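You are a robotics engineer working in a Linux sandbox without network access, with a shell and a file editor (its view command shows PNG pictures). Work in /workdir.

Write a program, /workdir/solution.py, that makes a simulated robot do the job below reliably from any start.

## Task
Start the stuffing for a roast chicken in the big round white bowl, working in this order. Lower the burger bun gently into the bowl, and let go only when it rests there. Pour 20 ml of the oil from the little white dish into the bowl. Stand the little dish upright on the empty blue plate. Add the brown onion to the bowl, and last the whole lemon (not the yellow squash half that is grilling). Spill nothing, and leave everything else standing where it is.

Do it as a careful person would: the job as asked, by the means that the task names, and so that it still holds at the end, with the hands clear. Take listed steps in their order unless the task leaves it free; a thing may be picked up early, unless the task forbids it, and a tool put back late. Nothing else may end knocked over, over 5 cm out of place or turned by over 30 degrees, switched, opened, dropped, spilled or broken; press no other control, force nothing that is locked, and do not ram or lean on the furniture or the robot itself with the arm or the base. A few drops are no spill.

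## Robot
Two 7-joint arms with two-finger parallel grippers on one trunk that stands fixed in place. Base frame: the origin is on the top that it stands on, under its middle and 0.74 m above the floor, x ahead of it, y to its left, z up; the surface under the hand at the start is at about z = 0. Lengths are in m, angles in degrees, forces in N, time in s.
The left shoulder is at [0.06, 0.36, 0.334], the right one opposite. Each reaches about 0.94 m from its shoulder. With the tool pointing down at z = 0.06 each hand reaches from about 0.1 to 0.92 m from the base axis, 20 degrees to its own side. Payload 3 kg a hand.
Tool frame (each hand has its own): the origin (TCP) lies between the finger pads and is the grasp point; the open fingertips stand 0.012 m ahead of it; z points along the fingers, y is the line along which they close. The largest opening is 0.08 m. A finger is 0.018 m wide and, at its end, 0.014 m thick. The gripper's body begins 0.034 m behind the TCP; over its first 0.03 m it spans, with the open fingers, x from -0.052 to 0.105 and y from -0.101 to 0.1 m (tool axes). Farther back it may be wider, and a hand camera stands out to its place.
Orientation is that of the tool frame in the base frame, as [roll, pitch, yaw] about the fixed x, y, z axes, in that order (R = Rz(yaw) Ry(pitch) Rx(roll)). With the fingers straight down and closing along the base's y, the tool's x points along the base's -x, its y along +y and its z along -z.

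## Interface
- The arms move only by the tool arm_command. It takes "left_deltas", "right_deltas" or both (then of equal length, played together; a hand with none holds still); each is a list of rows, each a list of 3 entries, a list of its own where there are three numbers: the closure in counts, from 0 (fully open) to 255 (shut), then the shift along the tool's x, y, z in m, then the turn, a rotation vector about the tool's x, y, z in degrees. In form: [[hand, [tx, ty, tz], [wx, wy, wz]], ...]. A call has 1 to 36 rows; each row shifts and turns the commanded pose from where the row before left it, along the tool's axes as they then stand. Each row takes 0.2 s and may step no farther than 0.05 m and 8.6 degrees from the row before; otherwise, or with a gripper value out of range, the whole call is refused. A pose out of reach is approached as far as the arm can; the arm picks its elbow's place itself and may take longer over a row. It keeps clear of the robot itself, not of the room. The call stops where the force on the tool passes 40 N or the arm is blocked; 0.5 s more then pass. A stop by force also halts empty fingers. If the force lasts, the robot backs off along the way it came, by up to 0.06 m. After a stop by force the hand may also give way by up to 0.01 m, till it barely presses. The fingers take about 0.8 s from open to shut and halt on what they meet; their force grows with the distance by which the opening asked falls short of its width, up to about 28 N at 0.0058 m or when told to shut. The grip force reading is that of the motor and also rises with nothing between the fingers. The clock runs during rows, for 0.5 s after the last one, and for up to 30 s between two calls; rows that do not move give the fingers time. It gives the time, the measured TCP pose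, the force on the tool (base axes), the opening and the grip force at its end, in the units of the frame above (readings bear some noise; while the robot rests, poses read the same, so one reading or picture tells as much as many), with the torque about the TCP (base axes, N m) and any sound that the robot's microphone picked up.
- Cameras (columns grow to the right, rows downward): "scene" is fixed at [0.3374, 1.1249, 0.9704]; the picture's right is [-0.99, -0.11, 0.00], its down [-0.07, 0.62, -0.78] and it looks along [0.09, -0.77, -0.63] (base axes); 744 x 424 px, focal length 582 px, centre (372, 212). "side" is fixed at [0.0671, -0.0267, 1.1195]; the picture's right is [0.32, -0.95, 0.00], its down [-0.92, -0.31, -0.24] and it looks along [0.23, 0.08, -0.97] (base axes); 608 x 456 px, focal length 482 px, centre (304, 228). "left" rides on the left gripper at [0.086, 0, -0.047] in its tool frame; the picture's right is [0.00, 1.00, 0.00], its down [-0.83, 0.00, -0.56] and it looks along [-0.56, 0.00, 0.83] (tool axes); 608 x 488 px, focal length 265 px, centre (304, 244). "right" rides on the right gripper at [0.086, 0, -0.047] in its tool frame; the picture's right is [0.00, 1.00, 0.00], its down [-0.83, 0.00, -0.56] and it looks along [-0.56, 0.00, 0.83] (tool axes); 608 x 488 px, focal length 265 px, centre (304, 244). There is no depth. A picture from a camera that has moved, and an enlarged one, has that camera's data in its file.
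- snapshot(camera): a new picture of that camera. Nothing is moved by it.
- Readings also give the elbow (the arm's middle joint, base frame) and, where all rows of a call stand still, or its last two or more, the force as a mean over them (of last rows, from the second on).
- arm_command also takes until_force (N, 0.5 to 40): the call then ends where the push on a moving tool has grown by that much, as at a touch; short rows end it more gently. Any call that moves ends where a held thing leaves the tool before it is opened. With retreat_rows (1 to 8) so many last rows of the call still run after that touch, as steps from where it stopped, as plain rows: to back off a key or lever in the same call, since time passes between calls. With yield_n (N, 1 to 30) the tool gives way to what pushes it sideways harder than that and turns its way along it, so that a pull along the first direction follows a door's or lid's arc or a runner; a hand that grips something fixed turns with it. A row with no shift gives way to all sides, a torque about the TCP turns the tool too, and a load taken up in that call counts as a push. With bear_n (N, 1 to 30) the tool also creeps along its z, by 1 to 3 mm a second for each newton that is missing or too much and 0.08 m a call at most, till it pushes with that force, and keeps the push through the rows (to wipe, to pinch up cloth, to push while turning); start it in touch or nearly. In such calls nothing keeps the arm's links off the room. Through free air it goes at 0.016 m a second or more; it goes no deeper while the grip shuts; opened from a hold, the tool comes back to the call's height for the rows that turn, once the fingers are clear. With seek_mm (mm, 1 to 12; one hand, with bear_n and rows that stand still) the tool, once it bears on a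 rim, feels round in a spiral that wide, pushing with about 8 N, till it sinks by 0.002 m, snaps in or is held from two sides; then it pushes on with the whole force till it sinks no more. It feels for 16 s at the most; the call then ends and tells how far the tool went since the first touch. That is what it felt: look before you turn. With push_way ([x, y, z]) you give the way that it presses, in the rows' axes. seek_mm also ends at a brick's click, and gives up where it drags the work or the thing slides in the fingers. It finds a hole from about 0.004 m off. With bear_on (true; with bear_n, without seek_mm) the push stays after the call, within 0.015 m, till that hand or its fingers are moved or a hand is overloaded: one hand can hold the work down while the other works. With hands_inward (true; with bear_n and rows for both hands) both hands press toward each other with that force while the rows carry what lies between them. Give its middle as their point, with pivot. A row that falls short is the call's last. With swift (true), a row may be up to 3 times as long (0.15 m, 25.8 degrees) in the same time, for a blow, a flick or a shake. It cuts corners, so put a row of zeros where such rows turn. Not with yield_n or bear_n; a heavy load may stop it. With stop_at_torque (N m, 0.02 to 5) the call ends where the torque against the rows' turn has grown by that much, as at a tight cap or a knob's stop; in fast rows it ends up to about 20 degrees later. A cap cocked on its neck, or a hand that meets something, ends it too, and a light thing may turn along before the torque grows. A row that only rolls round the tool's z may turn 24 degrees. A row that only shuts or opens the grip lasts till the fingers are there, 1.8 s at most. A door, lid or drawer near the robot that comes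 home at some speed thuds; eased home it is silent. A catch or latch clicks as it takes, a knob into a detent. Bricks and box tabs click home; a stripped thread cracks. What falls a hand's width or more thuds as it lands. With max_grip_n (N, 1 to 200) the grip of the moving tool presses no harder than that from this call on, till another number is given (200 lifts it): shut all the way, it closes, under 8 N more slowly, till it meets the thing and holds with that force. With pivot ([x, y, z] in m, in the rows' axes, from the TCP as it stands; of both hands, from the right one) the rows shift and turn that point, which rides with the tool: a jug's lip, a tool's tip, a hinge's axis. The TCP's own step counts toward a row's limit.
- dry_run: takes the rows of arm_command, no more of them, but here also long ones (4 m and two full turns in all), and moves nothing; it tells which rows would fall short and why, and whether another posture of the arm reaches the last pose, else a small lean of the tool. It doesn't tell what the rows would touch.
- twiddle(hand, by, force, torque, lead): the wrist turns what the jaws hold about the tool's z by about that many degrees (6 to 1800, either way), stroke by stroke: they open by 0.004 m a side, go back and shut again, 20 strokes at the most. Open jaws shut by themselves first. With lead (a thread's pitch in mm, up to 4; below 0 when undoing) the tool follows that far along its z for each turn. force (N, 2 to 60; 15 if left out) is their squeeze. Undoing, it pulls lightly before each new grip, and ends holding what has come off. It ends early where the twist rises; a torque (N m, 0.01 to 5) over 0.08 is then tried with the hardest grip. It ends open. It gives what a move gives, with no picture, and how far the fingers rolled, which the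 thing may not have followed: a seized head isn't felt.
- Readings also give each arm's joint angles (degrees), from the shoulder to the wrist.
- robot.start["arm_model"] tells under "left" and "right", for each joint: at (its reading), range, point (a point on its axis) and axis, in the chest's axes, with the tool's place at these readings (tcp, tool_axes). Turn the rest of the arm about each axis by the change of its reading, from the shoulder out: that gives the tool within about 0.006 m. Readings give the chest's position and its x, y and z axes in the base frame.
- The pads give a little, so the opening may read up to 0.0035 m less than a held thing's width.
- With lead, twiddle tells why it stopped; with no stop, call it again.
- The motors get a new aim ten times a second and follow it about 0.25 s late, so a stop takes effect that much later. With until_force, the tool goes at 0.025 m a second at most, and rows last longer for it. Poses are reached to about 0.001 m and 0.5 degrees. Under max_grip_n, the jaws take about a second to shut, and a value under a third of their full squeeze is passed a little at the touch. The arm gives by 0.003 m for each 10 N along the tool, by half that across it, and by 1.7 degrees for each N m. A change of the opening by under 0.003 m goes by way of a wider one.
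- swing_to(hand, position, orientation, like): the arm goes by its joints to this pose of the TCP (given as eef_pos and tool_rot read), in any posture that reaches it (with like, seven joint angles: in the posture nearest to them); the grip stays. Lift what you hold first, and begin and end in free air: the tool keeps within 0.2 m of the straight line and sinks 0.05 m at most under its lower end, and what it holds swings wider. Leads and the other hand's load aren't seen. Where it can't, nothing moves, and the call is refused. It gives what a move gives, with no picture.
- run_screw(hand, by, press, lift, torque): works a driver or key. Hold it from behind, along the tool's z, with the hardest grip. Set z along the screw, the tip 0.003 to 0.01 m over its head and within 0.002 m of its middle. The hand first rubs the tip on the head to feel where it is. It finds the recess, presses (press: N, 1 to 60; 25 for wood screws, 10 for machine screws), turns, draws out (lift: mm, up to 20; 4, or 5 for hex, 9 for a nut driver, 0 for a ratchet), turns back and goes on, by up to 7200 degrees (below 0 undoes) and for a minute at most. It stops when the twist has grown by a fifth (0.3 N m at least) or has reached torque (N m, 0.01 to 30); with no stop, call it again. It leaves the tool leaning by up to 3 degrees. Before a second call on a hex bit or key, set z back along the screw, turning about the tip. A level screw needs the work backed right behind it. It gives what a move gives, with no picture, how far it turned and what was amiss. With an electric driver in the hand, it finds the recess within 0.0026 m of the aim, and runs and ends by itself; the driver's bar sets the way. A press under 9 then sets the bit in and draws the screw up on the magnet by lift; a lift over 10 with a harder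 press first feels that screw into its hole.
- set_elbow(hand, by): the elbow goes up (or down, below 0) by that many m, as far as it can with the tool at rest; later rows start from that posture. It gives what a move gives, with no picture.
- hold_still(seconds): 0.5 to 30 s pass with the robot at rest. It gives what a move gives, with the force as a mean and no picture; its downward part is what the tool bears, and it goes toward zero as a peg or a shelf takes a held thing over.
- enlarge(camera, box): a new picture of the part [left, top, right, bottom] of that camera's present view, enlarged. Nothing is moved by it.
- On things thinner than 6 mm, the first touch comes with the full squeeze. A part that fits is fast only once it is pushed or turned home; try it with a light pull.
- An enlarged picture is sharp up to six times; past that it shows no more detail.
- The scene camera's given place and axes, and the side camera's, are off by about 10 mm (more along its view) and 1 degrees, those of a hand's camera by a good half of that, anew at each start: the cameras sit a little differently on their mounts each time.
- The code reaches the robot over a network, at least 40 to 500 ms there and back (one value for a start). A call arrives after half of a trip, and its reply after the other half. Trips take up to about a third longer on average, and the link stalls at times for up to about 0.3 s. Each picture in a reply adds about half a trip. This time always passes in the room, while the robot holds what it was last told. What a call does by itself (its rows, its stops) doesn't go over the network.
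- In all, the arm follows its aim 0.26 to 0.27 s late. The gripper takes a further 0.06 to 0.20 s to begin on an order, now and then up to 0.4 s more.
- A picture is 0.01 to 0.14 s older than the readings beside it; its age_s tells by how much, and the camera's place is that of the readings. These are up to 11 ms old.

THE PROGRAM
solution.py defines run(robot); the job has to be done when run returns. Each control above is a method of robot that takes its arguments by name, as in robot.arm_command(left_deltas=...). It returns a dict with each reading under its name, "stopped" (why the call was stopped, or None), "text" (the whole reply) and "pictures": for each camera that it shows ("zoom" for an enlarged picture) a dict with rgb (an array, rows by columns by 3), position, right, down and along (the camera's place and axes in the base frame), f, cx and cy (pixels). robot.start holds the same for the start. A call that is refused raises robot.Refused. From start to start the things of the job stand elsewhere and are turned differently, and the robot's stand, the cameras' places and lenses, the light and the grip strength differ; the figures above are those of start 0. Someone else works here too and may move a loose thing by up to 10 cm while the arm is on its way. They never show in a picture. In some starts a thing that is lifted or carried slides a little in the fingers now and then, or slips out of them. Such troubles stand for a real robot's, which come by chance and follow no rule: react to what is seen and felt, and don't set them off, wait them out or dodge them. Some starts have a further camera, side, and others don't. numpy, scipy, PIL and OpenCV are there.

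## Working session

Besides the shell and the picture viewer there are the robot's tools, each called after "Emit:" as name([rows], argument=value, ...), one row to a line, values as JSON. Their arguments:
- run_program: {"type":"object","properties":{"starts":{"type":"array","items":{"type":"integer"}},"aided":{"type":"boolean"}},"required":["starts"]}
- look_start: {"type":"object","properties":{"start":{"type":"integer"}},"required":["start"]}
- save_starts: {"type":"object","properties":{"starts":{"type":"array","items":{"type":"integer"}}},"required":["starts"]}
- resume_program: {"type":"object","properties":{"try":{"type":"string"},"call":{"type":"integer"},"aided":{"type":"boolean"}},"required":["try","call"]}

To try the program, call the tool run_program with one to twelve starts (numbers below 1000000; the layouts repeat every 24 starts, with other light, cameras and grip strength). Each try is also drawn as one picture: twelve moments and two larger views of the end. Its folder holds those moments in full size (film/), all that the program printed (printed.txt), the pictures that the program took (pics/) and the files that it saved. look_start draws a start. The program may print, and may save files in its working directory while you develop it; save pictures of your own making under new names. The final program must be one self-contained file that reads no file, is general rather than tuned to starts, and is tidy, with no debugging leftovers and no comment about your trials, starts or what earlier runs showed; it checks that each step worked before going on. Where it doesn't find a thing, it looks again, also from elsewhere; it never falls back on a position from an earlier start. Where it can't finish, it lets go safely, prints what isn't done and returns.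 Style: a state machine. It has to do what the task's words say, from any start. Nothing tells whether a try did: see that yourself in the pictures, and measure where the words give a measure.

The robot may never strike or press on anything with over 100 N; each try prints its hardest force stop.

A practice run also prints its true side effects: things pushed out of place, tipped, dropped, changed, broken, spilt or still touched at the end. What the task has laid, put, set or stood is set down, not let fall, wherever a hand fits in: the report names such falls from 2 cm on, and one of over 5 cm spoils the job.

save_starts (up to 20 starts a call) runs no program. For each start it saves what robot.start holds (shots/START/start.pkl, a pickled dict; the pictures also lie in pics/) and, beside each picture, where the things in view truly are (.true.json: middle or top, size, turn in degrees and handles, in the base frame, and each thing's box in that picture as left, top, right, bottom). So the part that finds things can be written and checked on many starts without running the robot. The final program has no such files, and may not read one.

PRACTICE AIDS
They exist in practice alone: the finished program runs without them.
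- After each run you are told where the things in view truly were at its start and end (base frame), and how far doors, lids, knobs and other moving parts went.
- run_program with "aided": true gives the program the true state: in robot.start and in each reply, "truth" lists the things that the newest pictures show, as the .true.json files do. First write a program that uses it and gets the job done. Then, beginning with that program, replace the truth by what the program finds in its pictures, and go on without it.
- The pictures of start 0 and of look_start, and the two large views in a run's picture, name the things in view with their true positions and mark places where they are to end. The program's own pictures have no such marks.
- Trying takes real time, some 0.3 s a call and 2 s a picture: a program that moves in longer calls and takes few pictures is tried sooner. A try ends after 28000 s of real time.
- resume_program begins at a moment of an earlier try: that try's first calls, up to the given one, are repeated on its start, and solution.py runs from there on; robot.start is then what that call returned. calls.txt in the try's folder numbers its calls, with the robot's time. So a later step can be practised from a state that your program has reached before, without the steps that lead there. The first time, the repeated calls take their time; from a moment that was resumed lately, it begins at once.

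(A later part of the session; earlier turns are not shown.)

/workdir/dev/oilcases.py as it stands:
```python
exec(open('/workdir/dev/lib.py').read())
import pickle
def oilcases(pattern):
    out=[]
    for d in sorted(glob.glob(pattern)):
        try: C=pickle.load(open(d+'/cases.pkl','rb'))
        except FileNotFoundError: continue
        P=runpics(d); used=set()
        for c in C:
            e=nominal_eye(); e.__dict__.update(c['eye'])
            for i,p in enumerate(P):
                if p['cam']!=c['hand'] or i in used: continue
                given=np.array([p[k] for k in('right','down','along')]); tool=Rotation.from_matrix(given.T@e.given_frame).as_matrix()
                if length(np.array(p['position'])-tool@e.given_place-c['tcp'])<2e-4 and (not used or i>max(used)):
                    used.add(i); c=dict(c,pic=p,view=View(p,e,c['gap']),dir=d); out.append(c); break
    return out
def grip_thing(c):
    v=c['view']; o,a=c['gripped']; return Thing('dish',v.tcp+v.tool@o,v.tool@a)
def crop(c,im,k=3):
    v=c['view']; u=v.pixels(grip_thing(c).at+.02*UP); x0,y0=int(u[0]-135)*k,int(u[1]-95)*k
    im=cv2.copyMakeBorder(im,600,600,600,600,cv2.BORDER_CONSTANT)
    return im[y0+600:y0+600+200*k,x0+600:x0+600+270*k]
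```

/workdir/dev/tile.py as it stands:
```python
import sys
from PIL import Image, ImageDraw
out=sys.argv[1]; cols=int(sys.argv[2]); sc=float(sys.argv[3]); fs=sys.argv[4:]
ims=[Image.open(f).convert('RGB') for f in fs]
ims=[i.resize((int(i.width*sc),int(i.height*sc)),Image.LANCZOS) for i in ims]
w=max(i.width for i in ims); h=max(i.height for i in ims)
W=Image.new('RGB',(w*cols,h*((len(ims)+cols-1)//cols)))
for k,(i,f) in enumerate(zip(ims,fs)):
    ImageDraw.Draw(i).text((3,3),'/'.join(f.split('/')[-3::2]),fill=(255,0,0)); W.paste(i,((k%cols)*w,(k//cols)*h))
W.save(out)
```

Emit:
run_program(starts=[300,325,350,375,400,425,450,475,500,525,550,575])

```text
start 300: the program ran to its end; ended at 336 s after 163 calls; force stops 0; side effects: none; picture: runs/042_start300/film.png
truly, at the start (base frame, m): burger bun middle [0.32, 0.128, 0.138]; white vegetable bowl middle [0.564, -0.176, 0.033], turned -170.0 degrees; white oil dish middle [0.328, -0.335, 0.015], turned -82.0 degrees; blue meat plate middle [0.58, 0.11, 0.013], turned -90.0 degrees; onion middle [0.283, 0.24, 0.039], turned 53.0 degrees; lemon middle [0.294, -0.201, 0.029]; yellow squash half middle [0.487, 0.38, 0.209], turned -90.0 degrees; barbecue sauce bottle flip lid middle [0.38, -0.54, 0.2], turned to -0.0 degrees (shut 0.0, open 150.0); lid middle [0.65, -0.53, 0.282], turned -70.0 degrees; salt shaker middle [0.58, -0.44, 0.044], turned -90.0 degrees; thick chicken breast middle [0.558, 0.485, 0.216]; barbecue sauce bottle middle [0.38, -0.54, 0.098], turned -10.0 degrees; pepper mill middle [0.67, -0.45, 0.09], turned -90.0 degrees; dial middle [0.5, -0.53, 0.048], turned to 0.0 degrees (shut 0.0, open 355.0); olive oil bottle middle [0.65, -0.53, 0.144], turned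 -70.0 degrees; drink can middle [0.32, 0.13, 0.058], turned -90.0 degrees
truly, at the end (base frame, m): burger bun middle [0.533, -0.185, 0.034]; white vegetable bowl middle [0.564, -0.176, 0.033], turned -170.0 degrees; white oil dish middle [0.58, 0.112, 0.021], turned 65.0 degrees; blue meat plate middle [0.58, 0.11, 0.013], turned -90.0 degrees; onion middle [0.597, -0.148, 0.051], turned 17.0 degrees; lemon middle [0.609, -0.213, 0.053]; thick chicken breast middle [0.558, 0.485, 0.216]; chicken strip middle [0.548, 0.608, 0.206]; lid middle [0.65, -0.53, 0.282], turned -70.0 degrees; barbecue sauce bottle flip lid middle [0.38, -0.54, 0.2], turned to -0.0 degrees (shut 0.0, open 150.0); cast iron grate middle [0.565, 0.582, 0.193], turned -85.0 degrees; yellow squash half middle [0.487, 0.38, 0.209], turned -90.0 degrees; flat chicken breast middle [0.566, 0.691, 0.21]; courgette piece middle [0.483, 0.761, 0.21], turned -96.0 degrees; courgette piece middle [0.539, 0.769, 0.212], turned -82.0 degrees; gas grill middle [0.565, 0.582, 0.103], turned -85.0 degrees
truly, parts that move: barbecue sauce bottle flip lid turns from 0 (shut) to 150 (open) degrees: -0 at the start, -0 to -0 on the way, -0 at the end; dial turns from 0 (shut) to 355 (open) degrees: 0 at the start, 0 to 0 on the way, 0 at the end
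All steps are done.

start 325: the program ran to its end; ended at 327 s after 171 calls; force stops 0; side effects: none; picture: runs/042_start325/film.png
truly, at the start (base frame, m): burger bun middle [0.32, 0.128, 0.138]; white vegetable bowl middle [0.635, -0.192, 0.033], turned 18.0 degrees; white oil dish middle [0.207, -0.305, 0.015], turned 88.0 degrees; blue meat plate middle [0.58, 0.11, 0.013], turned -90.0 degrees; onion middle [0.171, 0.228, 0.039], turned -25.0 degrees; lemon middle [0.384, -0.221, 0.029]; yellow squash half middle [0.487, 0.38, 0.209], turned -90.0 degrees; thick chicken breast middle [0.558, 0.485, 0.216]; barbecue sauce bottle flip lid middle [0.38, -0.54, 0.2], turned to -0.0 degrees (shut 0.0, open 150.0); lid middle [0.65, -0.53, 0.282], turned -70.0 degrees; short tongs middle [0.818, 0.204, 0.019], turned 175.0 degrees; salt shaker middle [0.58, -0.44, 0.044], turned -90.0 degrees; drink can middle [0.32, 0.13, 0.058], turned -90.0 degrees; pepper mill middle [0.67, -0.45, 0.09], turned -90.0 degrees; barbecue sauce bottle middle [0.38, -0.54, 0.098], turned -10.0 degrees; olive oil bottle middle [0.65, -0.53, 0.144], turned -70.0 degrees
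truly, at the end (base frame, m): burger bun middle [0.618, -0.215, 0.034]; white vegetable bowl middle [0.637, -0.19, 0.033], turned 19.0 degrees; white oil dish middle [0.581, 0.109, 0.021], turned -147.0 degrees; blue meat plate middle [0.58, 0.11, 0.013], turned -90.0 degrees; onion middle [0.679, -0.172, 0.051], turned -15.0 degrees; lemon middle [0.625, -0.144, 0.058]; thick chicken breast middle [0.558, 0.485, 0.216]; chicken strip middle [0.548, 0.608, 0.206]; lid middle [0.65, -0.53, 0.282], turned -70.0 degrees; barbecue sauce bottle flip lid middle [0.38, -0.54, 0.2], turned to -0.0 degrees (shut 0.0, open 150.0); cast iron grate middle [0.565, 0.582, 0.193], turned -85.0 degrees; yellow squash half middle [0.487, 0.38, 0.209], turned -90.0 degrees; flat chicken breast middle [0.566, 0.691, 0.21]; courgette piece middle [0.483, 0.761, 0.21], turned -96.0 degrees; courgette piece middle [0.539, 0.769, 0.212], turned -82.0 degrees; gas grill middle [0.565, 0.582, 0.103], turned -85.0 degrees
truly, parts that move: barbecue sauce bottle flip lid turns from 0 (shut) to 150 (open) degrees: -0 at the start, -0 to -0 on the way, -0 at the end; dial turns from 0 (shut) to 355 (open) degrees: 0 at the start, 0 to 0 on the way, 0 at the end
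All steps are done.

start 350: the program ran to its end; ended at 359 s after 166 calls; force stops 0; side effects: none; picture: runs/042_start350/film.png
truly, at the start (base frame, m): burger bun middle [0.37, 0.128, 0.138]; white vegetable bowl middle [0.654, -0.231, 0.033], turned -106.0 degrees; white oil dish middle [0.456, -0.256, 0.015], turned 168.0 degrees; blue meat plate middle [0.63, 0.11, 0.013], turned -90.0 degrees; onion middle [0.277, 0.339, 0.039], turned -60.0 degrees; lemon middle [0.419, -0.068, 0.029]; yellow squash half middle [0.537, 0.38, 0.209], turned -90.0 degrees; lid middle [0.7, -0.53, 0.282], turned -70.0 degrees; barbecue sauce bottle flip lid middle [0.43, -0.54, 0.2], turned to -0.0 degrees (shut 0.0, open 150.0); drink can middle [0.37, 0.13, 0.058], turned -90.0 degrees; thick chicken breast middle [0.608, 0.485, 0.216]; salt shaker middle [0.63, -0.44, 0.044], turned -90.0 degrees; olive oil bottle middle [0.7, -0.53, 0.144], turned -70.0 degrees; pepper mill middle [0.72, -0.45, 0.09], turned -90.0 degrees; barbecue sauce bottle middle [0.43, -0.54, 0.098], turned -10.0 degrees; dial middle [0.55, -0.53, 0.048], turned to 0.0 degrees (shut 0.0, open 355.0)
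truly, at the end (base frame, m): burger bun middle [0.627, -0.22, 0.034]; white vegetable bowl middle [0.657, -0.231, 0.033], turned -104.0 degrees; white oil dish middle [0.632, 0.111, 0.021], turned -161.0 degrees; blue meat plate middle [0.63, 0.11, 0.013], turned -90.0 degrees; onion middle [0.704, -0.256, 0.052], turned 143.0 degrees; lemon middle [0.689, -0.181, 0.062]; thick chicken breast middle [0.608, 0.485, 0.216]; barbecue sauce bottle flip lid middle [0.43, -0.54, 0.2], turned to -0.0 degrees (shut 0.0, open 150.0); chicken strip middle [0.598, 0.608, 0.206]; yellow squash half middle [0.537, 0.38, 0.209], turned -90.0 degrees; cast iron grate middle [0.615, 0.582, 0.193], turned -85.0 degrees; lid middle [0.7, -0.53, 0.282], turned -70.0 degrees; flat chicken breast middle [0.616, 0.691, 0.21]; courgette piece middle [0.533, 0.761, 0.21], turned -96.0 degrees; courgette piece middle [0.589, 0.769, 0.212], turned -82.0 degrees; gas grill middle [0.615, 0.582, 0.103], turned -85.0 degrees
truly, parts that move: barbecue sauce bottle flip lid turns from 0 (shut) to 150 (open) degrees: -0 at the start, -0 to -0 on the way, -0 at the end; dial turns from 0 (shut) to 355 (open) degrees: 0 at the start, 0 to 0 on the way, 0 at the end
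solution.py:600: RuntimeWarning: invalid value encountered in arccos
  return centre + size * np.exp(1j * (np.angle(eye - centre) + way * np.arccos(size / abs(eye - centre))))
All steps are done.

start 375: the program ran to its end; ended at 336 s after 167 calls; force stops 0; side effects: none; picture: runs/042_start375/film.png
truly, at the start (base frame, m): burger bun middle [0.37, 0.228, 0.138]; white vegetable bowl middle [0.651, -0.12, 0.033], turned 163.0 degrees; white oil dish middle [0.285, -0.424, 0.015], turned 62.0 degrees; blue meat plate middle [0.63, 0.21, 0.013], turned -90.0 degrees; onion middle [0.338, 0.42, 0.039], turned -7.0 degrees; lemon middle [0.348, 0.143, 0.029]; yellow squash half middle [0.537, 0.48, 0.209], turned -90.0 degrees; drink can middle [0.37, 0.23, 0.058], turned -90.0 degrees; lid middle [0.7, -0.43, 0.282], turned -70.0 degrees; thick chicken breast middle [0.608, 0.585, 0.216]; salt shaker middle [0.63, -0.34, 0.044], turned -90.0 degrees; pepper mill middle [0.72, -0.35, 0.09], turned -90.0 degrees; barbecue sauce bottle flip lid middle [0.43, -0.44, 0.2], turned to -0.0 degrees (shut 0.0, open 150.0); olive oil bottle middle [0.7, -0.43, 0.144], turned -70.0 degrees; dial middle [0.55, -0.43, 0.048], turned to 0.0 degrees (shut 0.0, open 355.0); barbecue sauce bottle middle [0.43, -0.44, 0.098], turned -10.0 degrees
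truly, at the end (base frame, m): burger bun middle [0.632, -0.145, 0.034]; white vegetable bowl middle [0.652, -0.12, 0.033], turned 164.0 degrees; white oil dish middle [0.631, 0.209, 0.021], turned -151.0 degrees; blue meat plate middle [0.63, 0.21, 0.013], turned -90.0 degrees; onion middle [0.669, -0.075, 0.053], turned 128.0 degrees; lemon middle [0.711, -0.133, 0.055]; yellow squash half middle [0.537, 0.48, 0.209], turned -90.0 degrees; thick chicken breast middle [0.608, 0.585, 0.216]; barbecue sauce bottle flip lid middle [0.43, -0.44, 0.2], turned to -0.0 degrees (shut 0.0, open 150.0); chicken strip middle [0.598, 0.708, 0.206]; cast iron grate middle [0.615, 0.682, 0.193], turned -85.0 degrees; lid middle [0.7, -0.43, 0.282], turned -70.0 degrees; flat chicken breast middle [0.616, 0.791, 0.21]; gas grill middle [0.615, 0.682, 0.103], turned -85.0 degrees; courgette piece middle [0.533, 0.861, 0.21], turned -96.0 degrees
truly, parts that move: barbecue sauce bottle flip lid turns from 0 (shut) to 150 (open) degrees: -0 at the start, -0 to -0 on the way, -0 at the end; dial turns from 0 (shut) to 355 (open) degrees: 0 at the start, 0 to 0 on the way, 0 at the end
All steps are done.

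start 400: the program ran to its end; ended at 356 s after 168 calls; force stops 0; side effects: none; picture: runs/042_start400/film.png
truly, at the start (base frame, m): burger bun middle [0.32, 0.178, 0.138]; white vegetable bowl middle [0.583, -0.121, 0.033], turned -174.0 degrees; white oil dish middle [0.366, -0.08, 0.015], turned 149.0 degrees; blue meat plate middle [0.58, 0.16, 0.013], turned -90.0 degrees; onion middle [0.196, 0.228, 0.039], turned 159.0 degrees; lemon middle [0.394, -0.21, 0.029]; lid middle [0.65, -0.48, 0.282], turned -70.0 degrees; yellow squash half middle [0.487, 0.43, 0.209], turned -90.0 degrees; pepper mill middle [0.67, -0.4, 0.09], turned -90.0 degrees; salt shaker middle [0.58, -0.39, 0.044], turned -90.0 degrees; olive oil bottle middle [0.65, -0.48, 0.144], turned -70.0 degrees; thick chicken breast middle [0.558, 0.535, 0.216]; dial middle [0.5, -0.48, 0.048], turned to 0.0 degrees (shut 0.0, open 355.0); barbecue sauce bottle middle [0.38, -0.49, 0.098], turned -10.0 degrees; kitchen timer middle [0.5, -0.48, 0.017], turned -90.0 degrees; drink can middle [0.32, 0.18, 0.058], turned -90.0 degrees
truly, at the end (base frame, m): burger bun middle [0.605, -0.139, 0.035]; white vegetable bowl middle [0.582, -0.117, 0.033], turned -174.0 degrees; white oil dish middle [0.578, 0.16, 0.021], turned -17.0 degrees; blue meat plate middle [0.58, 0.16, 0.013], turned -90.0 degrees; onion middle [0.537, -0.103, 0.052], turned -22.0 degrees; lemon middle [0.586, -0.06, 0.045]; thick chicken breast middle [0.558, 0.535, 0.216]; yellow squash half middle [0.487, 0.43, 0.209], turned -90.0 degrees; chicken strip middle [0.549, 0.658, 0.206]; lid middle [0.65, -0.48, 0.282], turned -70.0 degrees; cast iron grate middle [0.565, 0.632,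 0.193], turned -85.0 degrees; barbecue sauce bottle flip lid middle [0.38, -0.49, 0.2], turned to -0.0 degrees (shut 0.0, open 150.0); flat chicken breast middle [0.566, 0.741, 0.21]; gas grill middle [0.565, 0.632, 0.103], turned -85.0 degrees; courgette piece middle [0.483, 0.811, 0.21], turned -96.0 degrees; courgette piece middle [0.539, 0.819, 0.212], turned -82.0 degrees
truly, parts that move: dial turns from 0 (shut) to 355 (open) degrees: 0 at the start, 0 to 0 on the way, 0 at the end; barbecue sauce bottle flip lid turns from 0 (shut) to 150 (open) degrees: -0 at the start, -0 to -0 on the way, -0 at the end
All steps are done.

start 425: the program ran to its end; ended at 328 s after 158 calls; force stops 0; side effects: none; picture: runs/042_start425/film.png
truly, at the start (base frame, m): burger bun middle [0.37, 0.028, 0.138]; white vegetable bowl middle [0.606, -0.328, 0.033], turned -82.0 degrees; white oil dish middle [0.34, -0.501, 0.015], turned 114.0 degrees; blue meat plate middle [0.63, 0.01, 0.013], turned -90.0 degrees; onion middle [0.227, 0.299, 0.039], turned -115.0 degrees; lemon middle [0.365, -0.278, 0.029]; yellow squash half middle [0.537, 0.28, 0.209], turned -90.0 degrees; barbecue sauce bottle flip lid middle [0.43, -0.64, 0.2], turned to -0.0 degrees (shut 0.0, open 150.0); thick chicken breast middle [0.608, 0.385, 0.216]; lid middle [0.7, -0.63, 0.282], turned -70.0 degrees; short tongs middle [0.868, 0.104, 0.019], turned 175.0 degrees; drink can middle [0.37, 0.03, 0.058], turned -90.0 degrees; barbecue sauce bottle middle [0.43, -0.64, 0.098], turned -10.0 degrees; salt shaker middle [0.63, -0.54, 0.044], turned -90.0 degrees
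truly, at the end (base frame, m): burger bun middle [0.596, -0.352, 0.034]; white vegetable bowl middle [0.609, -0.327, 0.033], turned -83.0 degrees; white oil dish middle [0.632, 0.012, 0.021], turned 119.0 degrees; blue meat plate middle [0.63, 0.01, 0.013], turned -90.0 degrees; onion middle [0.638, -0.28, 0.056], turned -168.0 degrees; lemon middle [0.569, -0.293, 0.064]; barbecue sauce bottle flip lid middle [0.43, -0.64, 0.2], turned to -0.0 degrees (shut 0.0, open 150.0); chicken strip middle [0.598, 0.508, 0.206]; flat chicken breast middle [0.616, 0.591, 0.21]; courgette piece middle [0.533, 0.661, 0.21], turned -96.0 degrees; cast iron grate middle [0.615, 0.482, 0.193], turned -85.0 degrees; thick chicken breast middle [0.608, 0.385, 0.216]; lid middle [0.7, -0.63, 0.282], turned -70.0 degrees; courgette piece middle [0.589, 0.669, 0.212], turned -82.0 degrees; courgette piece middle [0.658, 0.689, 0.21], turned -88.0 degrees; yellow squash half middle [0.537, 0.28, 0.209], turned -90.0 degrees
truly, parts that move: barbecue sauce bottle flip lid turns from 0 (shut) to 150 (open) degrees: -0 at the start, -0 to -0 on the way, -0 at the end; dial turns from 0 (shut) to 355 (open) degrees: 0 at the start, 0 to 0 on the way, 0 at the end
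All steps are done.

start 450: the program ran to its end; ended at 323 s after 164 calls; force stops 0; side effects: none; picture: runs/042_start450/film.png
truly, at the start (base frame, m): burger bun middle [0.37, 0.128, 0.138]; white vegetable bowl middle [0.54, -0.161, 0.033], turned -93.0 degrees; white oil dish middle [0.345, -0.405, 0.015], turned -153.0 degrees; blue meat plate middle [0.63, 0.11, 0.013], turned -90.0 degrees; onion middle [0.25, 0.392, 0.039], turned 132.0 degrees; lemon middle [0.295, -0.25, 0.029]; yellow squash half middle [0.537, 0.38, 0.209], turned -90.0 degrees; barbecue sauce bottle flip lid middle [0.43, -0.54, 0.2], turned to -0.0 degrees (shut 0.0, open 150.0); lid middle [0.7, -0.53, 0.282], turned -70.0 degrees; thick chicken breast middle [0.608, 0.485, 0.216]; drink can middle [0.37, 0.13, 0.058], turned -90.0 degrees; barbecue sauce bottle middle [0.43, -0.54, 0.098], turned -10.0 degrees; salt shaker middle [0.63, -0.44, 0.044], turned -90.0 degrees; olive oil bottle middle [0.7, -0.53, 0.144], turned -70.0 degrees; pepper mill middle [0.72, -0.45, 0.09], turned -90.0 degrees; dial middle [0.55, -0.53, 0.048], turned to 0.0 degrees (shut 0.0, open 355.0)
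truly, at the end (base frame, m): burger bun middle [0.517, -0.176, 0.034]; white vegetable bowl middle [0.542, -0.158, 0.033], turned -92.0 degrees; white oil dish middle [0.642, 0.115, 0.021], turned -9.0 degrees; blue meat plate middle [0.63, 0.11, 0.013], turned -90.0 degrees; onion middle [0.589, -0.135, 0.055], turned -9.0 degrees; lemon middle [0.52, -0.102, 0.059]; thick chicken breast middle [0.608, 0.485, 0.216]; barbecue sauce bottle flip lid middle [0.43, -0.54, 0.2], turned to -0.0 degrees (shut 0.0, open 150.0); chicken strip middle [0.598, 0.608, 0.206]; yellow squash half middle [0.537, 0.38, 0.209], turned -90.0 degrees; cast iron grate middle [0.615, 0.582, 0.193], turned -85.0 degrees; lid middle [0.7, -0.53, 0.282], turned -70.0 degrees; flat chicken breast middle [0.616, 0.691, 0.21]; courgette piece middle [0.533, 0.761, 0.21], turned -96.0 degrees; courgette piece middle [0.589, 0.769, 0.212], turned -82.0 degrees; gas grill middle [0.615, 0.582, 0.103], turned -85.0 degrees
truly, parts that move: barbecue sauce bottle flip lid turns from 0 (shut) to 150 (open) degrees: -0 at the start, -0 to -0 on the way, -0 at the end; dial turns from 0 (shut) to 355 (open) degrees: 0 at the start, 0 to 0 on the way, 0 at the end
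All steps are done.

start 475: the program ran to its end; ended at 353 s after 164 calls; force stops 0; side effects: none; picture: runs/042_start475/film.png
truly, at the start (base frame, m): burger bun middle [0.37, 0.028, 0.138]; white vegetable bowl middle [0.665, -0.313, 0.033], turned 159.0 degrees; white oil dish middle [0.436, -0.305, 0.015], turned -44.0 degrees; blue meat plate middle [0.63, 0.01, 0.013], turned -90.0 degrees; onion middle [0.231, 0.264, 0.039], turned 71.0 degrees; lemon middle [0.284, -0.256, 0.029]; lid middle [0.7, -0.63, 0.282], turned -70.0 degrees; yellow squash half middle [0.537, 0.28, 0.209], turned -90.0 degrees; barbecue sauce bottle flip lid middle [0.43, -0.64, 0.2], turned to -0.0 degrees (shut 0.0, open 150.0); drink can middle [0.37, 0.03, 0.058], turned -90.0 degrees; salt shaker middle [0.63, -0.54, 0.044], turned -90.0 degrees; thick chicken breast middle [0.608, 0.385, 0.216]; olive oil bottle middle [0.7, -0.63, 0.144], turned -70.0 degrees; barbecue sauce bottle middle [0.43, -0.64, 0.098], turned -10.0 degrees; pepper mill middle [0.72, -0.55, 0.09], turned -90.0 degrees; dial middle [0.55, -0.63, 0.048], turned to 0.0 degrees (shut 0.0, open 355.0)
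truly, at the end (base frame, m): burger bun middle [0.643, -0.333, 0.035]; white vegetable bowl middle [0.667, -0.311, 0.033], turned 161.0 degrees; white oil dish middle [0.633, 0.011, 0.021], turned -101.0 degrees; blue meat plate middle [0.63, 0.01, 0.013], turned -90.0 degrees; onion middle [0.707, -0.295, 0.051], turned 114.0 degrees; lemon middle [0.66, -0.255, 0.054]; barbecue sauce bottle flip lid middle [0.43, -0.64, 0.2], turned to -0.0 degrees (shut 0.0, open 150.0); chicken strip middle [0.598, 0.508, 0.206]; flat chicken breast middle [0.616, 0.591, 0.21]; courgette piece middle [0.533, 0.661, 0.21], turned -96.0 degrees; cast iron grate middle [0.615, 0.482, 0.193], turned -85.0 degrees; thick chicken breast middle [0.608, 0.385, 0.216]; lid middle [0.7, -0.63, 0.282], turned -70.0 degrees; courgette piece middle [0.589, 0.669, 0.212], turned -82.0 degrees; courgette piece middle [0.658, 0.689, 0.21], turned -88.0 degrees; yellow squash half middle [0.537, 0.28, 0.209], turned -90.0 degrees
truly, parts that move: barbecue sauce bottle flip lid turns from 0 (shut) to 150 (open) degrees: -0 at the start, -0 to -0 on the way, -0 at the end; dial turns from 0 (shut) to 355 (open) degrees: 0 at the start, 0 to 0 on the way, 0 at the end
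All steps are done.

start 500: the program ran to its end; ended at 413 s after 214 calls; force stops 0; side effects: none; picture: runs/042_start500/film.png
truly, at the start (base frame, m): burger bun middle [0.32, 0.078, 0.138]; white vegetable bowl middle [0.518, -0.262, 0.033], turned -154.0 degrees; white oil dish middle [0.261, -0.28, 0.015], turned 117.0 degrees; blue meat plate middle [0.58, 0.06, 0.013], turned -90.0 degrees; onion middle [0.246, 0.271, 0.039], turned 19.0 degrees; lemon middle [0.299, -0.125, 0.029]; lid middle [0.65, -0.58, 0.282], turned -70.0 degrees; yellow squash half middle [0.487, 0.33, 0.209], turned -90.0 degrees; olive oil bottle middle [0.65, -0.58, 0.144], turned -70.0 degrees; pepper mill middle [0.67, -0.5, 0.09], turned -90.0 degrees; salt shaker middle [0.58, -0.49, 0.044], turned -90.0 degrees; thick chicken breast middle [0.558, 0.435, 0.216]; dial middle [0.5, -0.58, 0.048], turned to 0.0 degrees (shut 0.0, open 355.0); barbecue sauce bottle middle [0.38, -0.59, 0.098], turned -10.0 degrees; kitchen timer middle [0.5, -0.58, 0.017], turned -90.0 degrees; drink can middle [0.32, 0.08, 0.058], turned -90.0 degrees
truly, at the end (base frame, m): burger bun middle [0.518, -0.293, 0.035]; white vegetable bowl middle [0.517, -0.26, 0.033], turned -153.0 degrees; white oil dish middle [0.582, 0.06, 0.021], turned -144.0 degrees; blue meat plate middle [0.58, 0.06, 0.013], turned -90.0 degrees; onion middle [0.525, -0.218, 0.048], turned 132.0 degrees; lemon middle [0.467, -0.241, 0.057]; chicken strip middle [0.548, 0.558, 0.206]; lid middle [0.65, -0.58, 0.282], turned -70.0 degrees; thick chicken breast middle [0.558, 0.435, 0.216]; barbecue sauce bottle flip lid middle [0.38, -0.59, 0.2], turned to -0.0 degrees (shut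 0.0, open 150.0); cast iron grate middle [0.565, 0.532, 0.193], turned -85.0 degrees; flat chicken breast middle [0.566, 0.641, 0.21]; courgette piece middle [0.483, 0.711, 0.21], turned -96.0 degrees; yellow squash half middle [0.487, 0.33, 0.209], turned -90.0 degrees; courgette piece middle [0.539, 0.719, 0.212], turned -82.0 degrees; gas grill middle [0.565, 0.532, 0.103], turned -85.0 degrees
truly, parts that move: dial turns from 0 (shut) to 355 (open) degrees: 0 at the start, 0 to 0 on the way, 0 at the end; barbecue sauce bottle flip lid turns from 0 (shut) to 150 (open) degrees: -0 at the start, -0 to -0 on the way, -0 at the end
pick: the fingers did not shut snugly on the bun
All steps are done.

start 525: the program ran to its end; ended at 366 s after 164 calls; force stops 0; side effects: none; picture: runs/042_start525/film.png
truly, at the start (base frame, m): burger bun middle [0.32, 0.178, 0.138]; white vegetable bowl middle [0.58, -0.1, 0.033], turned -90.0 degrees; white oil dish middle [0.437, -0.281, 0.015], turned -149.0 degrees; blue meat plate middle [0.58, 0.16, 0.013], turned -90.0 degrees; onion middle [0.214, 0.354, 0.039], turned 164.0 degrees; lemon middle [0.284, -0.21, 0.029]; yellow squash half middle [0.487, 0.43, 0.209], turned -90.0 degrees; lid middle [0.65, -0.48, 0.282], turned -70.0 degrees; drink can middle [0.32, 0.18, 0.058], turned -90.0 degrees; pepper mill middle [0.67, -0.4, 0.09], turned -90.0 degrees; thick chicken breast middle [0.558, 0.535, 0.216]; salt shaker middle [0.58, -0.39, 0.044], turned -90.0 degrees; olive oil bottle middle [0.65, -0.48, 0.144], turned -70.0 degrees; dial middle [0.5, -0.48, 0.048], turned to 0.0 degrees (shut 0.0, open 355.0); kitchen timer middle [0.5, -0.48, 0.017], turned -90.0 degrees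; cast iron grate middle [0.565, 0.632, 0.193], turned -85.0 degrees
truly, at the end (base frame, m): burger bun middle [0.555, -0.114, 0.034]; white vegetable bowl middle [0.581, -0.099, 0.033], turned -89.0 degrees; white oil dish middle [0.577, 0.157, 0.021], turned -122.0 degrees; blue meat plate middle [0.58, 0.16, 0.013], turned -90.0 degrees; onion middle [0.635, -0.088, 0.053], turned 44.0 degrees; lemon middle [0.581, -0.039, 0.048]; thick chicken breast middle [0.558, 0.535, 0.216]; yellow squash half middle [0.487, 0.43, 0.209], turned -90.0 degrees; chicken strip middle [0.549, 0.658, 0.206]; lid middle [0.65, -0.48, 0.282], turned -70.0 degrees; cast iron grate middle [0.565, 0.632, 0.193], turned -85.0 degrees; barbecue sauce bottle flip lid middle [0.38, -0.49, 0.2], turned to -0.0 degrees (shut 0.0, open 150.0); flat chicken breast middle [0.566, 0.741, 0.21]; gas grill middle [0.565, 0.632, 0.103], turned -85.0 degrees; courgette piece middle [0.483, 0.811, 0.21], turned -96.0 degrees; courgette piece middle [0.539, 0.819, 0.212], turned -82.0 degrees
truly, parts that move: dial turns from 0 (shut) to 355 (open) degrees: 0 at the start, 0 to 0 on the way, 0 at the end; barbecue sauce bottle flip lid turns from 0 (shut) to 150 (open) degrees: -0 at the start, -0 to -0 on the way, -0 at the end
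solution.py:600: RuntimeWarning: invalid value encountered in arccos
  return centre + size * np.exp(1j * (np.angle(eye - centre) + way * np.arccos(size / abs(eye - centre))))
All steps are done.

start 550: the program ran to its end; ended at 325 s after 163 calls; force stops 0; side effects: none; picture: runs/042_start550/film.png
truly, at the start (base frame, m): burger bun middle [0.37, 0.028, 0.138]; white vegetable bowl middle [0.598, -0.267, 0.033], turned 100.0 degrees; white oil dish middle [0.237, -0.571, 0.015], turned -114.0 degrees; blue meat plate middle [0.63, 0.01, 0.013], turned -90.0 degrees; onion middle [0.242, 0.184, 0.039], turned -67.0 degrees; lemon middle [0.354, -0.277, 0.029]; lid middle [0.7, -0.63, 0.282], turned -70.0 degrees; barbecue sauce bottle flip lid middle [0.43, -0.64, 0.2], turned to -0.0 degrees (shut 0.0, open 150.0); yellow squash half middle [0.537, 0.28, 0.209], turned -90.0 degrees; drink can middle [0.37, 0.03, 0.058], turned -90.0 degrees; olive oil bottle middle [0.7, -0.63, 0.144], turned -70.0 degrees; salt shaker middle [0.63, -0.54, 0.044], turned -90.0 degrees; pepper mill middle [0.72, -0.55, 0.09], turned -90.0 degrees; barbecue sauce bottle middle [0.43, -0.64, 0.098], turned -10.0 degrees; dial middle [0.55, -0.63, 0.048], turned to 0.0 degrees (shut 0.0, open 355.0); kitchen timer middle [0.55, -0.63, 0.017], turned -90.0 degrees
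truly, at the end (base frame, m): burger bun middle [0.586, -0.296, 0.036]; white vegetable bowl middle [0.598, -0.265, 0.033], turned 101.0 degrees; white oil dish middle [0.633, 0.01, 0.021], turned 179.0 degrees; blue meat plate middle [0.63, 0.01, 0.013], turned -90.0 degrees; onion middle [0.627, -0.227, 0.05], turned -28.0 degrees; lemon middle [0.56, -0.229, 0.054]; barbecue sauce bottle flip lid middle [0.43, -0.64, 0.2], turned to -0.0 degrees (shut 0.0, open 150.0); chicken strip middle [0.599, 0.508, 0.206]; flat chicken breast middle [0.616, 0.591, 0.21]; courgette piece middle [0.533, 0.661, 0.21], turned -96.0 degrees; cast iron grate middle [0.615, 0.482, 0.193], turned -85.0 degrees; thick chicken breast middle [0.608, 0.385, 0.216]; lid middle [0.7, -0.63, 0.282], turned -70.0 degrees; courgette piece middle [0.589, 0.669, 0.212], turned -82.0 degrees; courgette piece middle [0.658, 0.689, 0.21], turned -88.0 degrees; yellow squash half middle [0.537, 0.28, 0.209], turned -90.0 degrees
truly, parts that move: barbecue sauce bottle flip lid turns from 0 (shut) to 150 (open) degrees: -0 at the start, -0 to -0 on the way, -0 at the end; dial turns from 0 (shut) to 355 (open) degrees: 0 at the start, 0 to 0 on the way, 0 at the end
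All steps are done.

start 575: the program ran to its end; ended at 359 s after 164 calls; force stops 0; side effects: none; picture: runs/042_start575/film.png
truly, at the start (base frame, m): burger bun middle [0.37, 0.228, 0.138]; white vegetable bowl middle [0.694, -0.092, 0.033], turned -179.0 degrees; white oil dish middle [0.387, -0.255, 0.015], turned -159.0 degrees; blue meat plate middle [0.63, 0.21, 0.013], turned -90.0 degrees; onion middle [0.23, 0.323, 0.039], turned -106.0 degrees; lemon middle [0.433, -0.011, 0.029]; lid middle [0.7, -0.43, 0.282], turned -70.0 degrees; yellow squash half middle [0.537, 0.48, 0.209], turned -90.0 degrees; drink can middle [0.37, 0.23, 0.058], turned -90.0 degrees; pepper mill middle [0.72, -0.35, 0.09], turned -90.0 degrees; olive oil bottle middle [0.7, -0.43, 0.144], turned -70.0 degrees; salt shaker middle [0.63, -0.34, 0.044], turned -90.0 degrees; thick chicken breast middle [0.608, 0.585, 0.216]; barbecue sauce bottle flip lid middle [0.43, -0.44, 0.2], turned to -0.0 degrees (shut 0.0, open 150.0); dial middle [0.55, -0.43, 0.048], turned to 0.0 degrees (shut 0.0, open 355.0); kitchen timer middle [0.55, -0.43, 0.017], turned -90.0 degrees
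truly, at the end (base frame, m): burger bun middle [0.667, -0.103, 0.034]; white vegetable bowl middle [0.694, -0.092, 0.033], turned -179.0 degrees; white oil dish middle [0.629, 0.209, 0.021], turned -8.0 degrees; blue meat plate middle [0.63, 0.21, 0.013], turned -90.0 degrees; onion middle [0.743, -0.073, 0.055], turned 86.0 degrees; lemon middle [0.724, -0.144, 0.065]; yellow squash half middle [0.537, 0.48, 0.209], turned -90.0 degrees; thick chicken breast middle [0.608, 0.585, 0.216]; barbecue sauce bottle flip lid middle [0.43, -0.44, 0.2], turned to -0.0 degrees (shut 0.0, open 150.0); chicken strip middle [0.598, 0.708, 0.206]; cast iron grate middle [0.615, 0.682, 0.193], turned -85.0 degrees; lid middle [0.7, -0.43, 0.282], turned -70.0 degrees; flat chicken breast middle [0.616, 0.791, 0.21]; gas grill middle [0.615, 0.682, 0.103], turned -85.0 degrees; courgette piece middle [0.533, 0.861, 0.21], turned -96.0 degrees
truly, parts that move: barbecue sauce bottle flip lid turns from 0 (shut) to 150 (open) degrees: -0 at the start, -0 to -0 on the way, -0 at the end; dial turns from 0 (shut) to 355 (open) degrees: 0 at the start, 0 to 0 on the way, 0 at the end
All steps are done.
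```

```bash
cd /workdir && cp solution.py dev/solution_run042.py && ls runs/042_start450 runs/042_start450/pics | head -70; sed -n 1,200p runs/042_start450/calls.txt | cut -c1-170 | sed -n 55,115p
```

```text
runs/042_start450:
calls.txt
film
film.png
pics
printed.txt
solution.py

runs/042_start450/pics:
000_left.json
000_left.png
000_right.json
000_right.png
000_scene.json
000_scene.png
000_side.json
000_side.png
003_left.json
003_left.png
004_right.json
004_right.png
007_left.json
007_left.png
008_right.json
008_right.png
010_left.json
010_left.png
011_right.json
011_right.png
013_left.json
013_left.png
015_right.json
015_right.png
018_left.json
018_left.png
019_right.json
019_right.png
021_left.json
021_left.png
022_right.json
022_right.png
028_left.json
028_left.png
033_left.json
033_left.png
036_left.json
036_left.png
050_left.json
050_left.png
053_left.json
053_left.png
068_left.json
068_left.png
073_left.json
073_left.png
078_left.json
078_left.png
081_left.json
081_left.png
089_left.json
089_left.png
095_left.json
095_left.png
098_left.json
098_left.png
102_left.json
102_left.png
109_left.json
109_left.png
114_left.json
55 101.6 s arm_command
56 103.7 s swing_to
57 104.8 s hold_still
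58 104.9 s snapshot
59 105.6 s dry_run
60 111.8 s arm_command
61 112.9 s hold_still
62 113.0 s snapshot
63 115.1 s arm_command
64 116.2 s hold_still
65 116.3 s snapshot
66 118.7 s arm_command
67 120.6 s arm_command
68 122.2 s arm_command
69 124.3 s hold_still
70 127.7 s arm_command
71 127.8 s snapshot
72 128.3 s dry_run
73 136.2 s arm_command
74 138.6 s arm_command
75 139.7 s hold_still
76 139.8 s snapshot
77 142.2 s arm_command
78 143.3 s hold_still
79 143.3 s snapshot
80 146.7 s arm_command
81 149.3 s arm_command
82 149.4 s snapshot
83 151.6 s arm_command
84 165.2 s hold_still
85 168.2 s arm_command
86 170.8 s hold_still
87 170.9 s snapshot
88 171.9 s dry_run
89 179.2 s arm_command
90 180.2 s hold_still
91 180.3 s snapshot
92 182.7 s arm_command
93 183.8 s hold_still
94 183.9 s snapshot
95 186.2 s arm_command
96 190.6 s arm_command
97 191.7 s arm_command
98 193.5 s arm_command
99 194.9 s arm_command
100 196.0 s hold_still
101 196.1 s snapshot
102 202.0 s arm_command
103 205.8 s swing_to
104 210.6 s swing_to
105 211.7 s hold_still
106 211.8 s snapshot
107 213.9 s dry_run
108 219.3 s arm_command
109 220.4 s hold_still
110 220.5 s snapshot
111 222.6 s arm_command
112 223.7 s hold_still
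113 223.8 s snapshot
114 227.0 s arm_command
115 228.4 s arm_command
```

View /workdir/runs/042_start450/film.png

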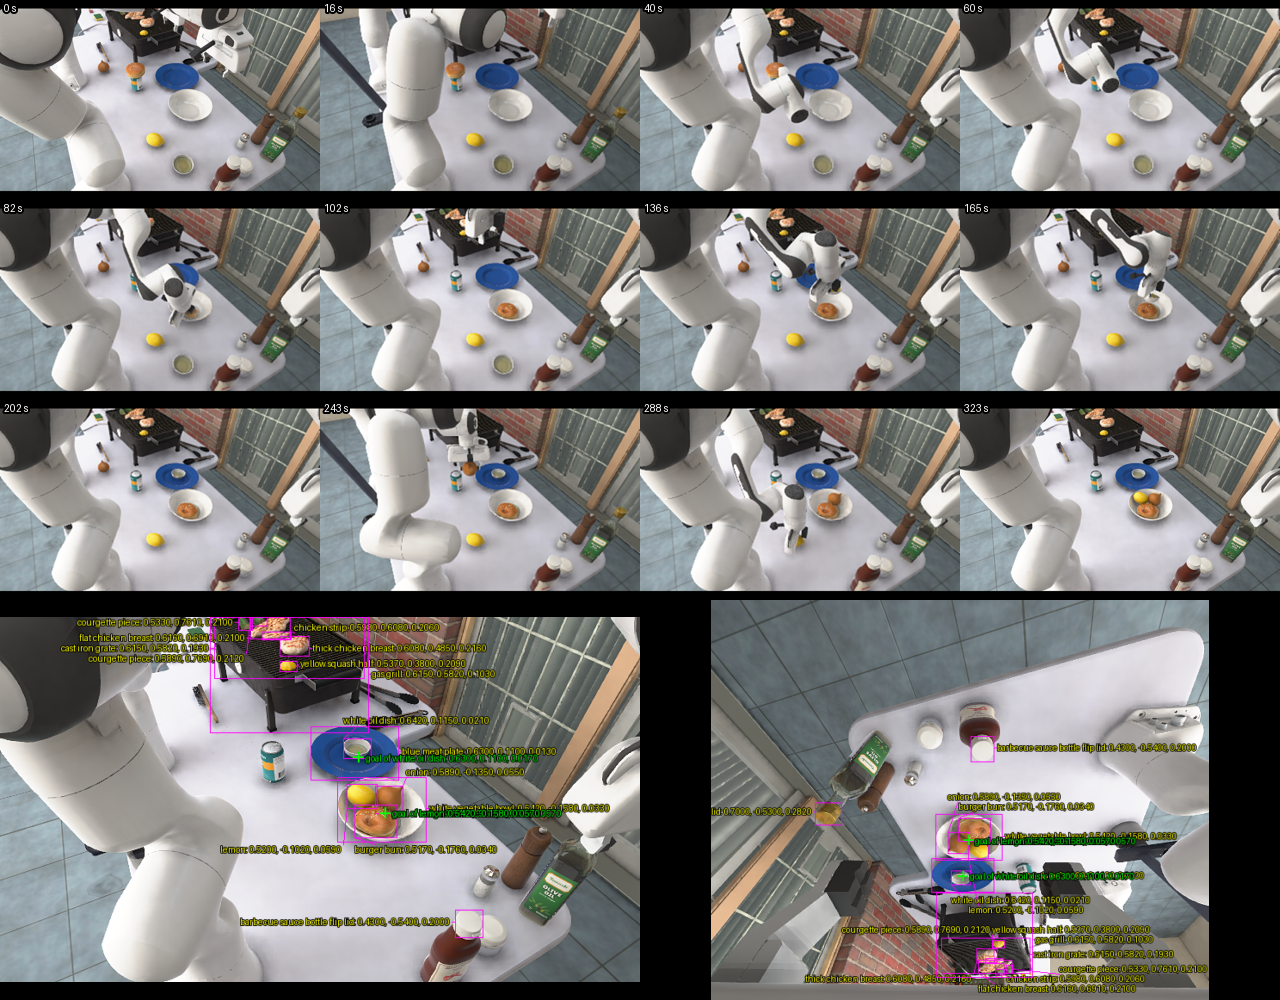

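```bash
cd /workdir && ls runs/042_start450/pics/*.png | sed -n 28,40p; cat runs/042_start450/pics/109_left.json; P=runs/042_start450/pics; python3 dev/tile.py /tmp/t450.png 3 0.7 $P/089_left.png $P/102_left.png $P/109_left.png $(ls $P/*.png | sed -n 30,32p); cat dev/t_watch.py | head -50
```

```text
runs/042_start450/pics/098_left.png
runs/042_start450/pics/102_left.png
runs/042_start450/pics/109_left.png
runs/042_start450/pics/114_left.png
runs/042_start450/pics/117_left.png
runs/042_start450/pics/125_left.png
runs/042_start450/pics/131_right.png
runs/042_start450/pics/136_right.png
runs/042_start450/pics/139_right.png
runs/042_start450/pics/150_right.png
runs/042_start450/pics/153_right.png
runs/042_start450/pics/161_right.png
runs/042_start450/pics/167_left.png
{"position": [0.44, -0.1191, 0.1588], "right": [0.8226, 0.4696, 0.3206], "down": [0.2605, -0.8126, 0.5214], "along": [0.5054, -0.3453, -0.7908], "f": 265.3, "cx": 304.0, "cy": 244.0, "age_s": 0.083}exec(open('/workdir/dev/oilcases.py').read())
import time
n=0; E=[]; Q=[]
for pat in ('037*','038*','039*','040*','041*'):
  for c in oilcases('/workdir/runs/'+pat):
    h=Held.__new__(Held); h.name='dish'; h.gripped=c['gripped']; v=c['view']; t=time.time()
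    fits=[fit_dish(v,h.slipped(v,*s)) for s in SLIPS]; k=int(np.argmax([f.quality for f in fits])); d=fits[k]; t=time.time()-t
    e=(d.at+.015*d.axis-v.tcp)@v.tool-c['true']; tilt=np.degrees(np.arccos(d.axis[2])); n+=1; Q.append(d.quality)
    if d.quality>.68: E.append([*e*1e3,tilt-(c['tilt'] or 0)])
    if d.quality<=.68 or length(e)>.004 or abs(tilt-(c['tilt'] or 0))>2.5 or c['true'][2]>.035:
        print(c['dir'][14:],c['n'],'true',np.round(c['true']*1e3),c['tilt'],'fit',k,'q%.2f'%d.quality,np.round(e*1e3,1),'%.1f'%tilt)
print(n,np.mean(E,0),np.std(E,0),np.percentile(Q,[1,5,25,50]),t)
```

View /tmp/t450.png

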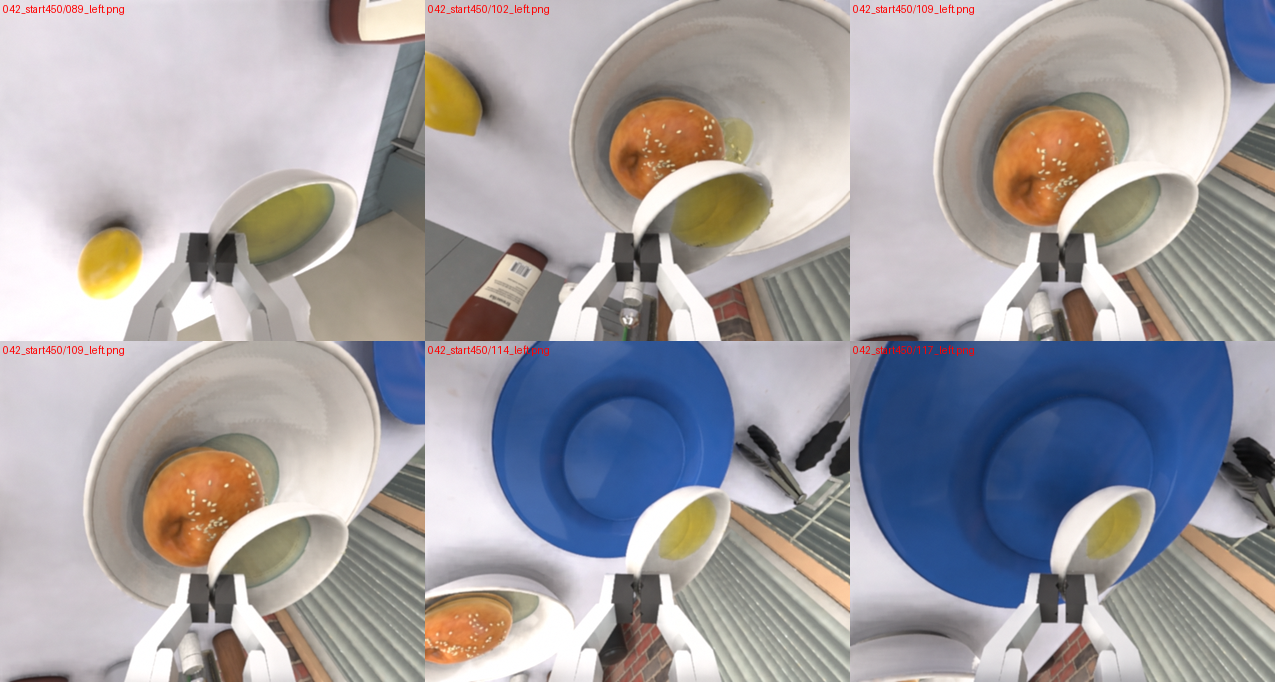

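Emit:
save_starts(starts=[300,325,350,375,400,425,450,475,500,525,550,575])

```text
shots/300: start.pkl, pics/000_scene.true.json, pics/000_right.true.json, pics/000_left.true.json, pics/000_side.true.json
shots/325: start.pkl, pics/000_scene.true.json, pics/000_right.true.json, pics/000_left.true.json, pics/000_side.true.json
shots/350: start.pkl, pics/000_scene.true.json, pics/000_right.true.json, pics/000_left.true.json, pics/000_side.true.json
shots/375: start.pkl, pics/000_scene.true.json, pics/000_right.true.json, pics/000_left.true.json, pics/000_side.true.json
shots/400: start.pkl, pics/000_scene.true.json, pics/000_right.true.json, pics/000_left.true.json, pics/000_side.true.json
shots/425: start.pkl, pics/000_scene.true.json, pics/000_right.true.json, pics/000_left.true.json, pics/000_side.true.json
shots/450: start.pkl, pics/000_scene.true.json, pics/000_right.true.json, pics/000_left.true.json, pics/000_side.true.json
shots/475: start.pkl, pics/000_scene.true.json, pics/000_right.true.json, pics/000_left.true.json, pics/000_side.true.json
shots/500: start.pkl, pics/000_scene.true.json, pics/000_right.true.json, pics/000_left.true.json, pics/000_side.true.json
shots/525: start.pkl, pics/000_scene.true.json, pics/000_right.true.json, pics/000_left.true.json, pics/000_side.true.json
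shots/550: start.pkl, pics/000_scene.true.json, pics/000_right.true.json, pics/000_left.true.json, pics/000_side.true.json
shots/575: start.pkl, pics/000_scene.true.json, pics/000_right.true.json, pics/000_left.true.json, pics/000_side.true.json
```

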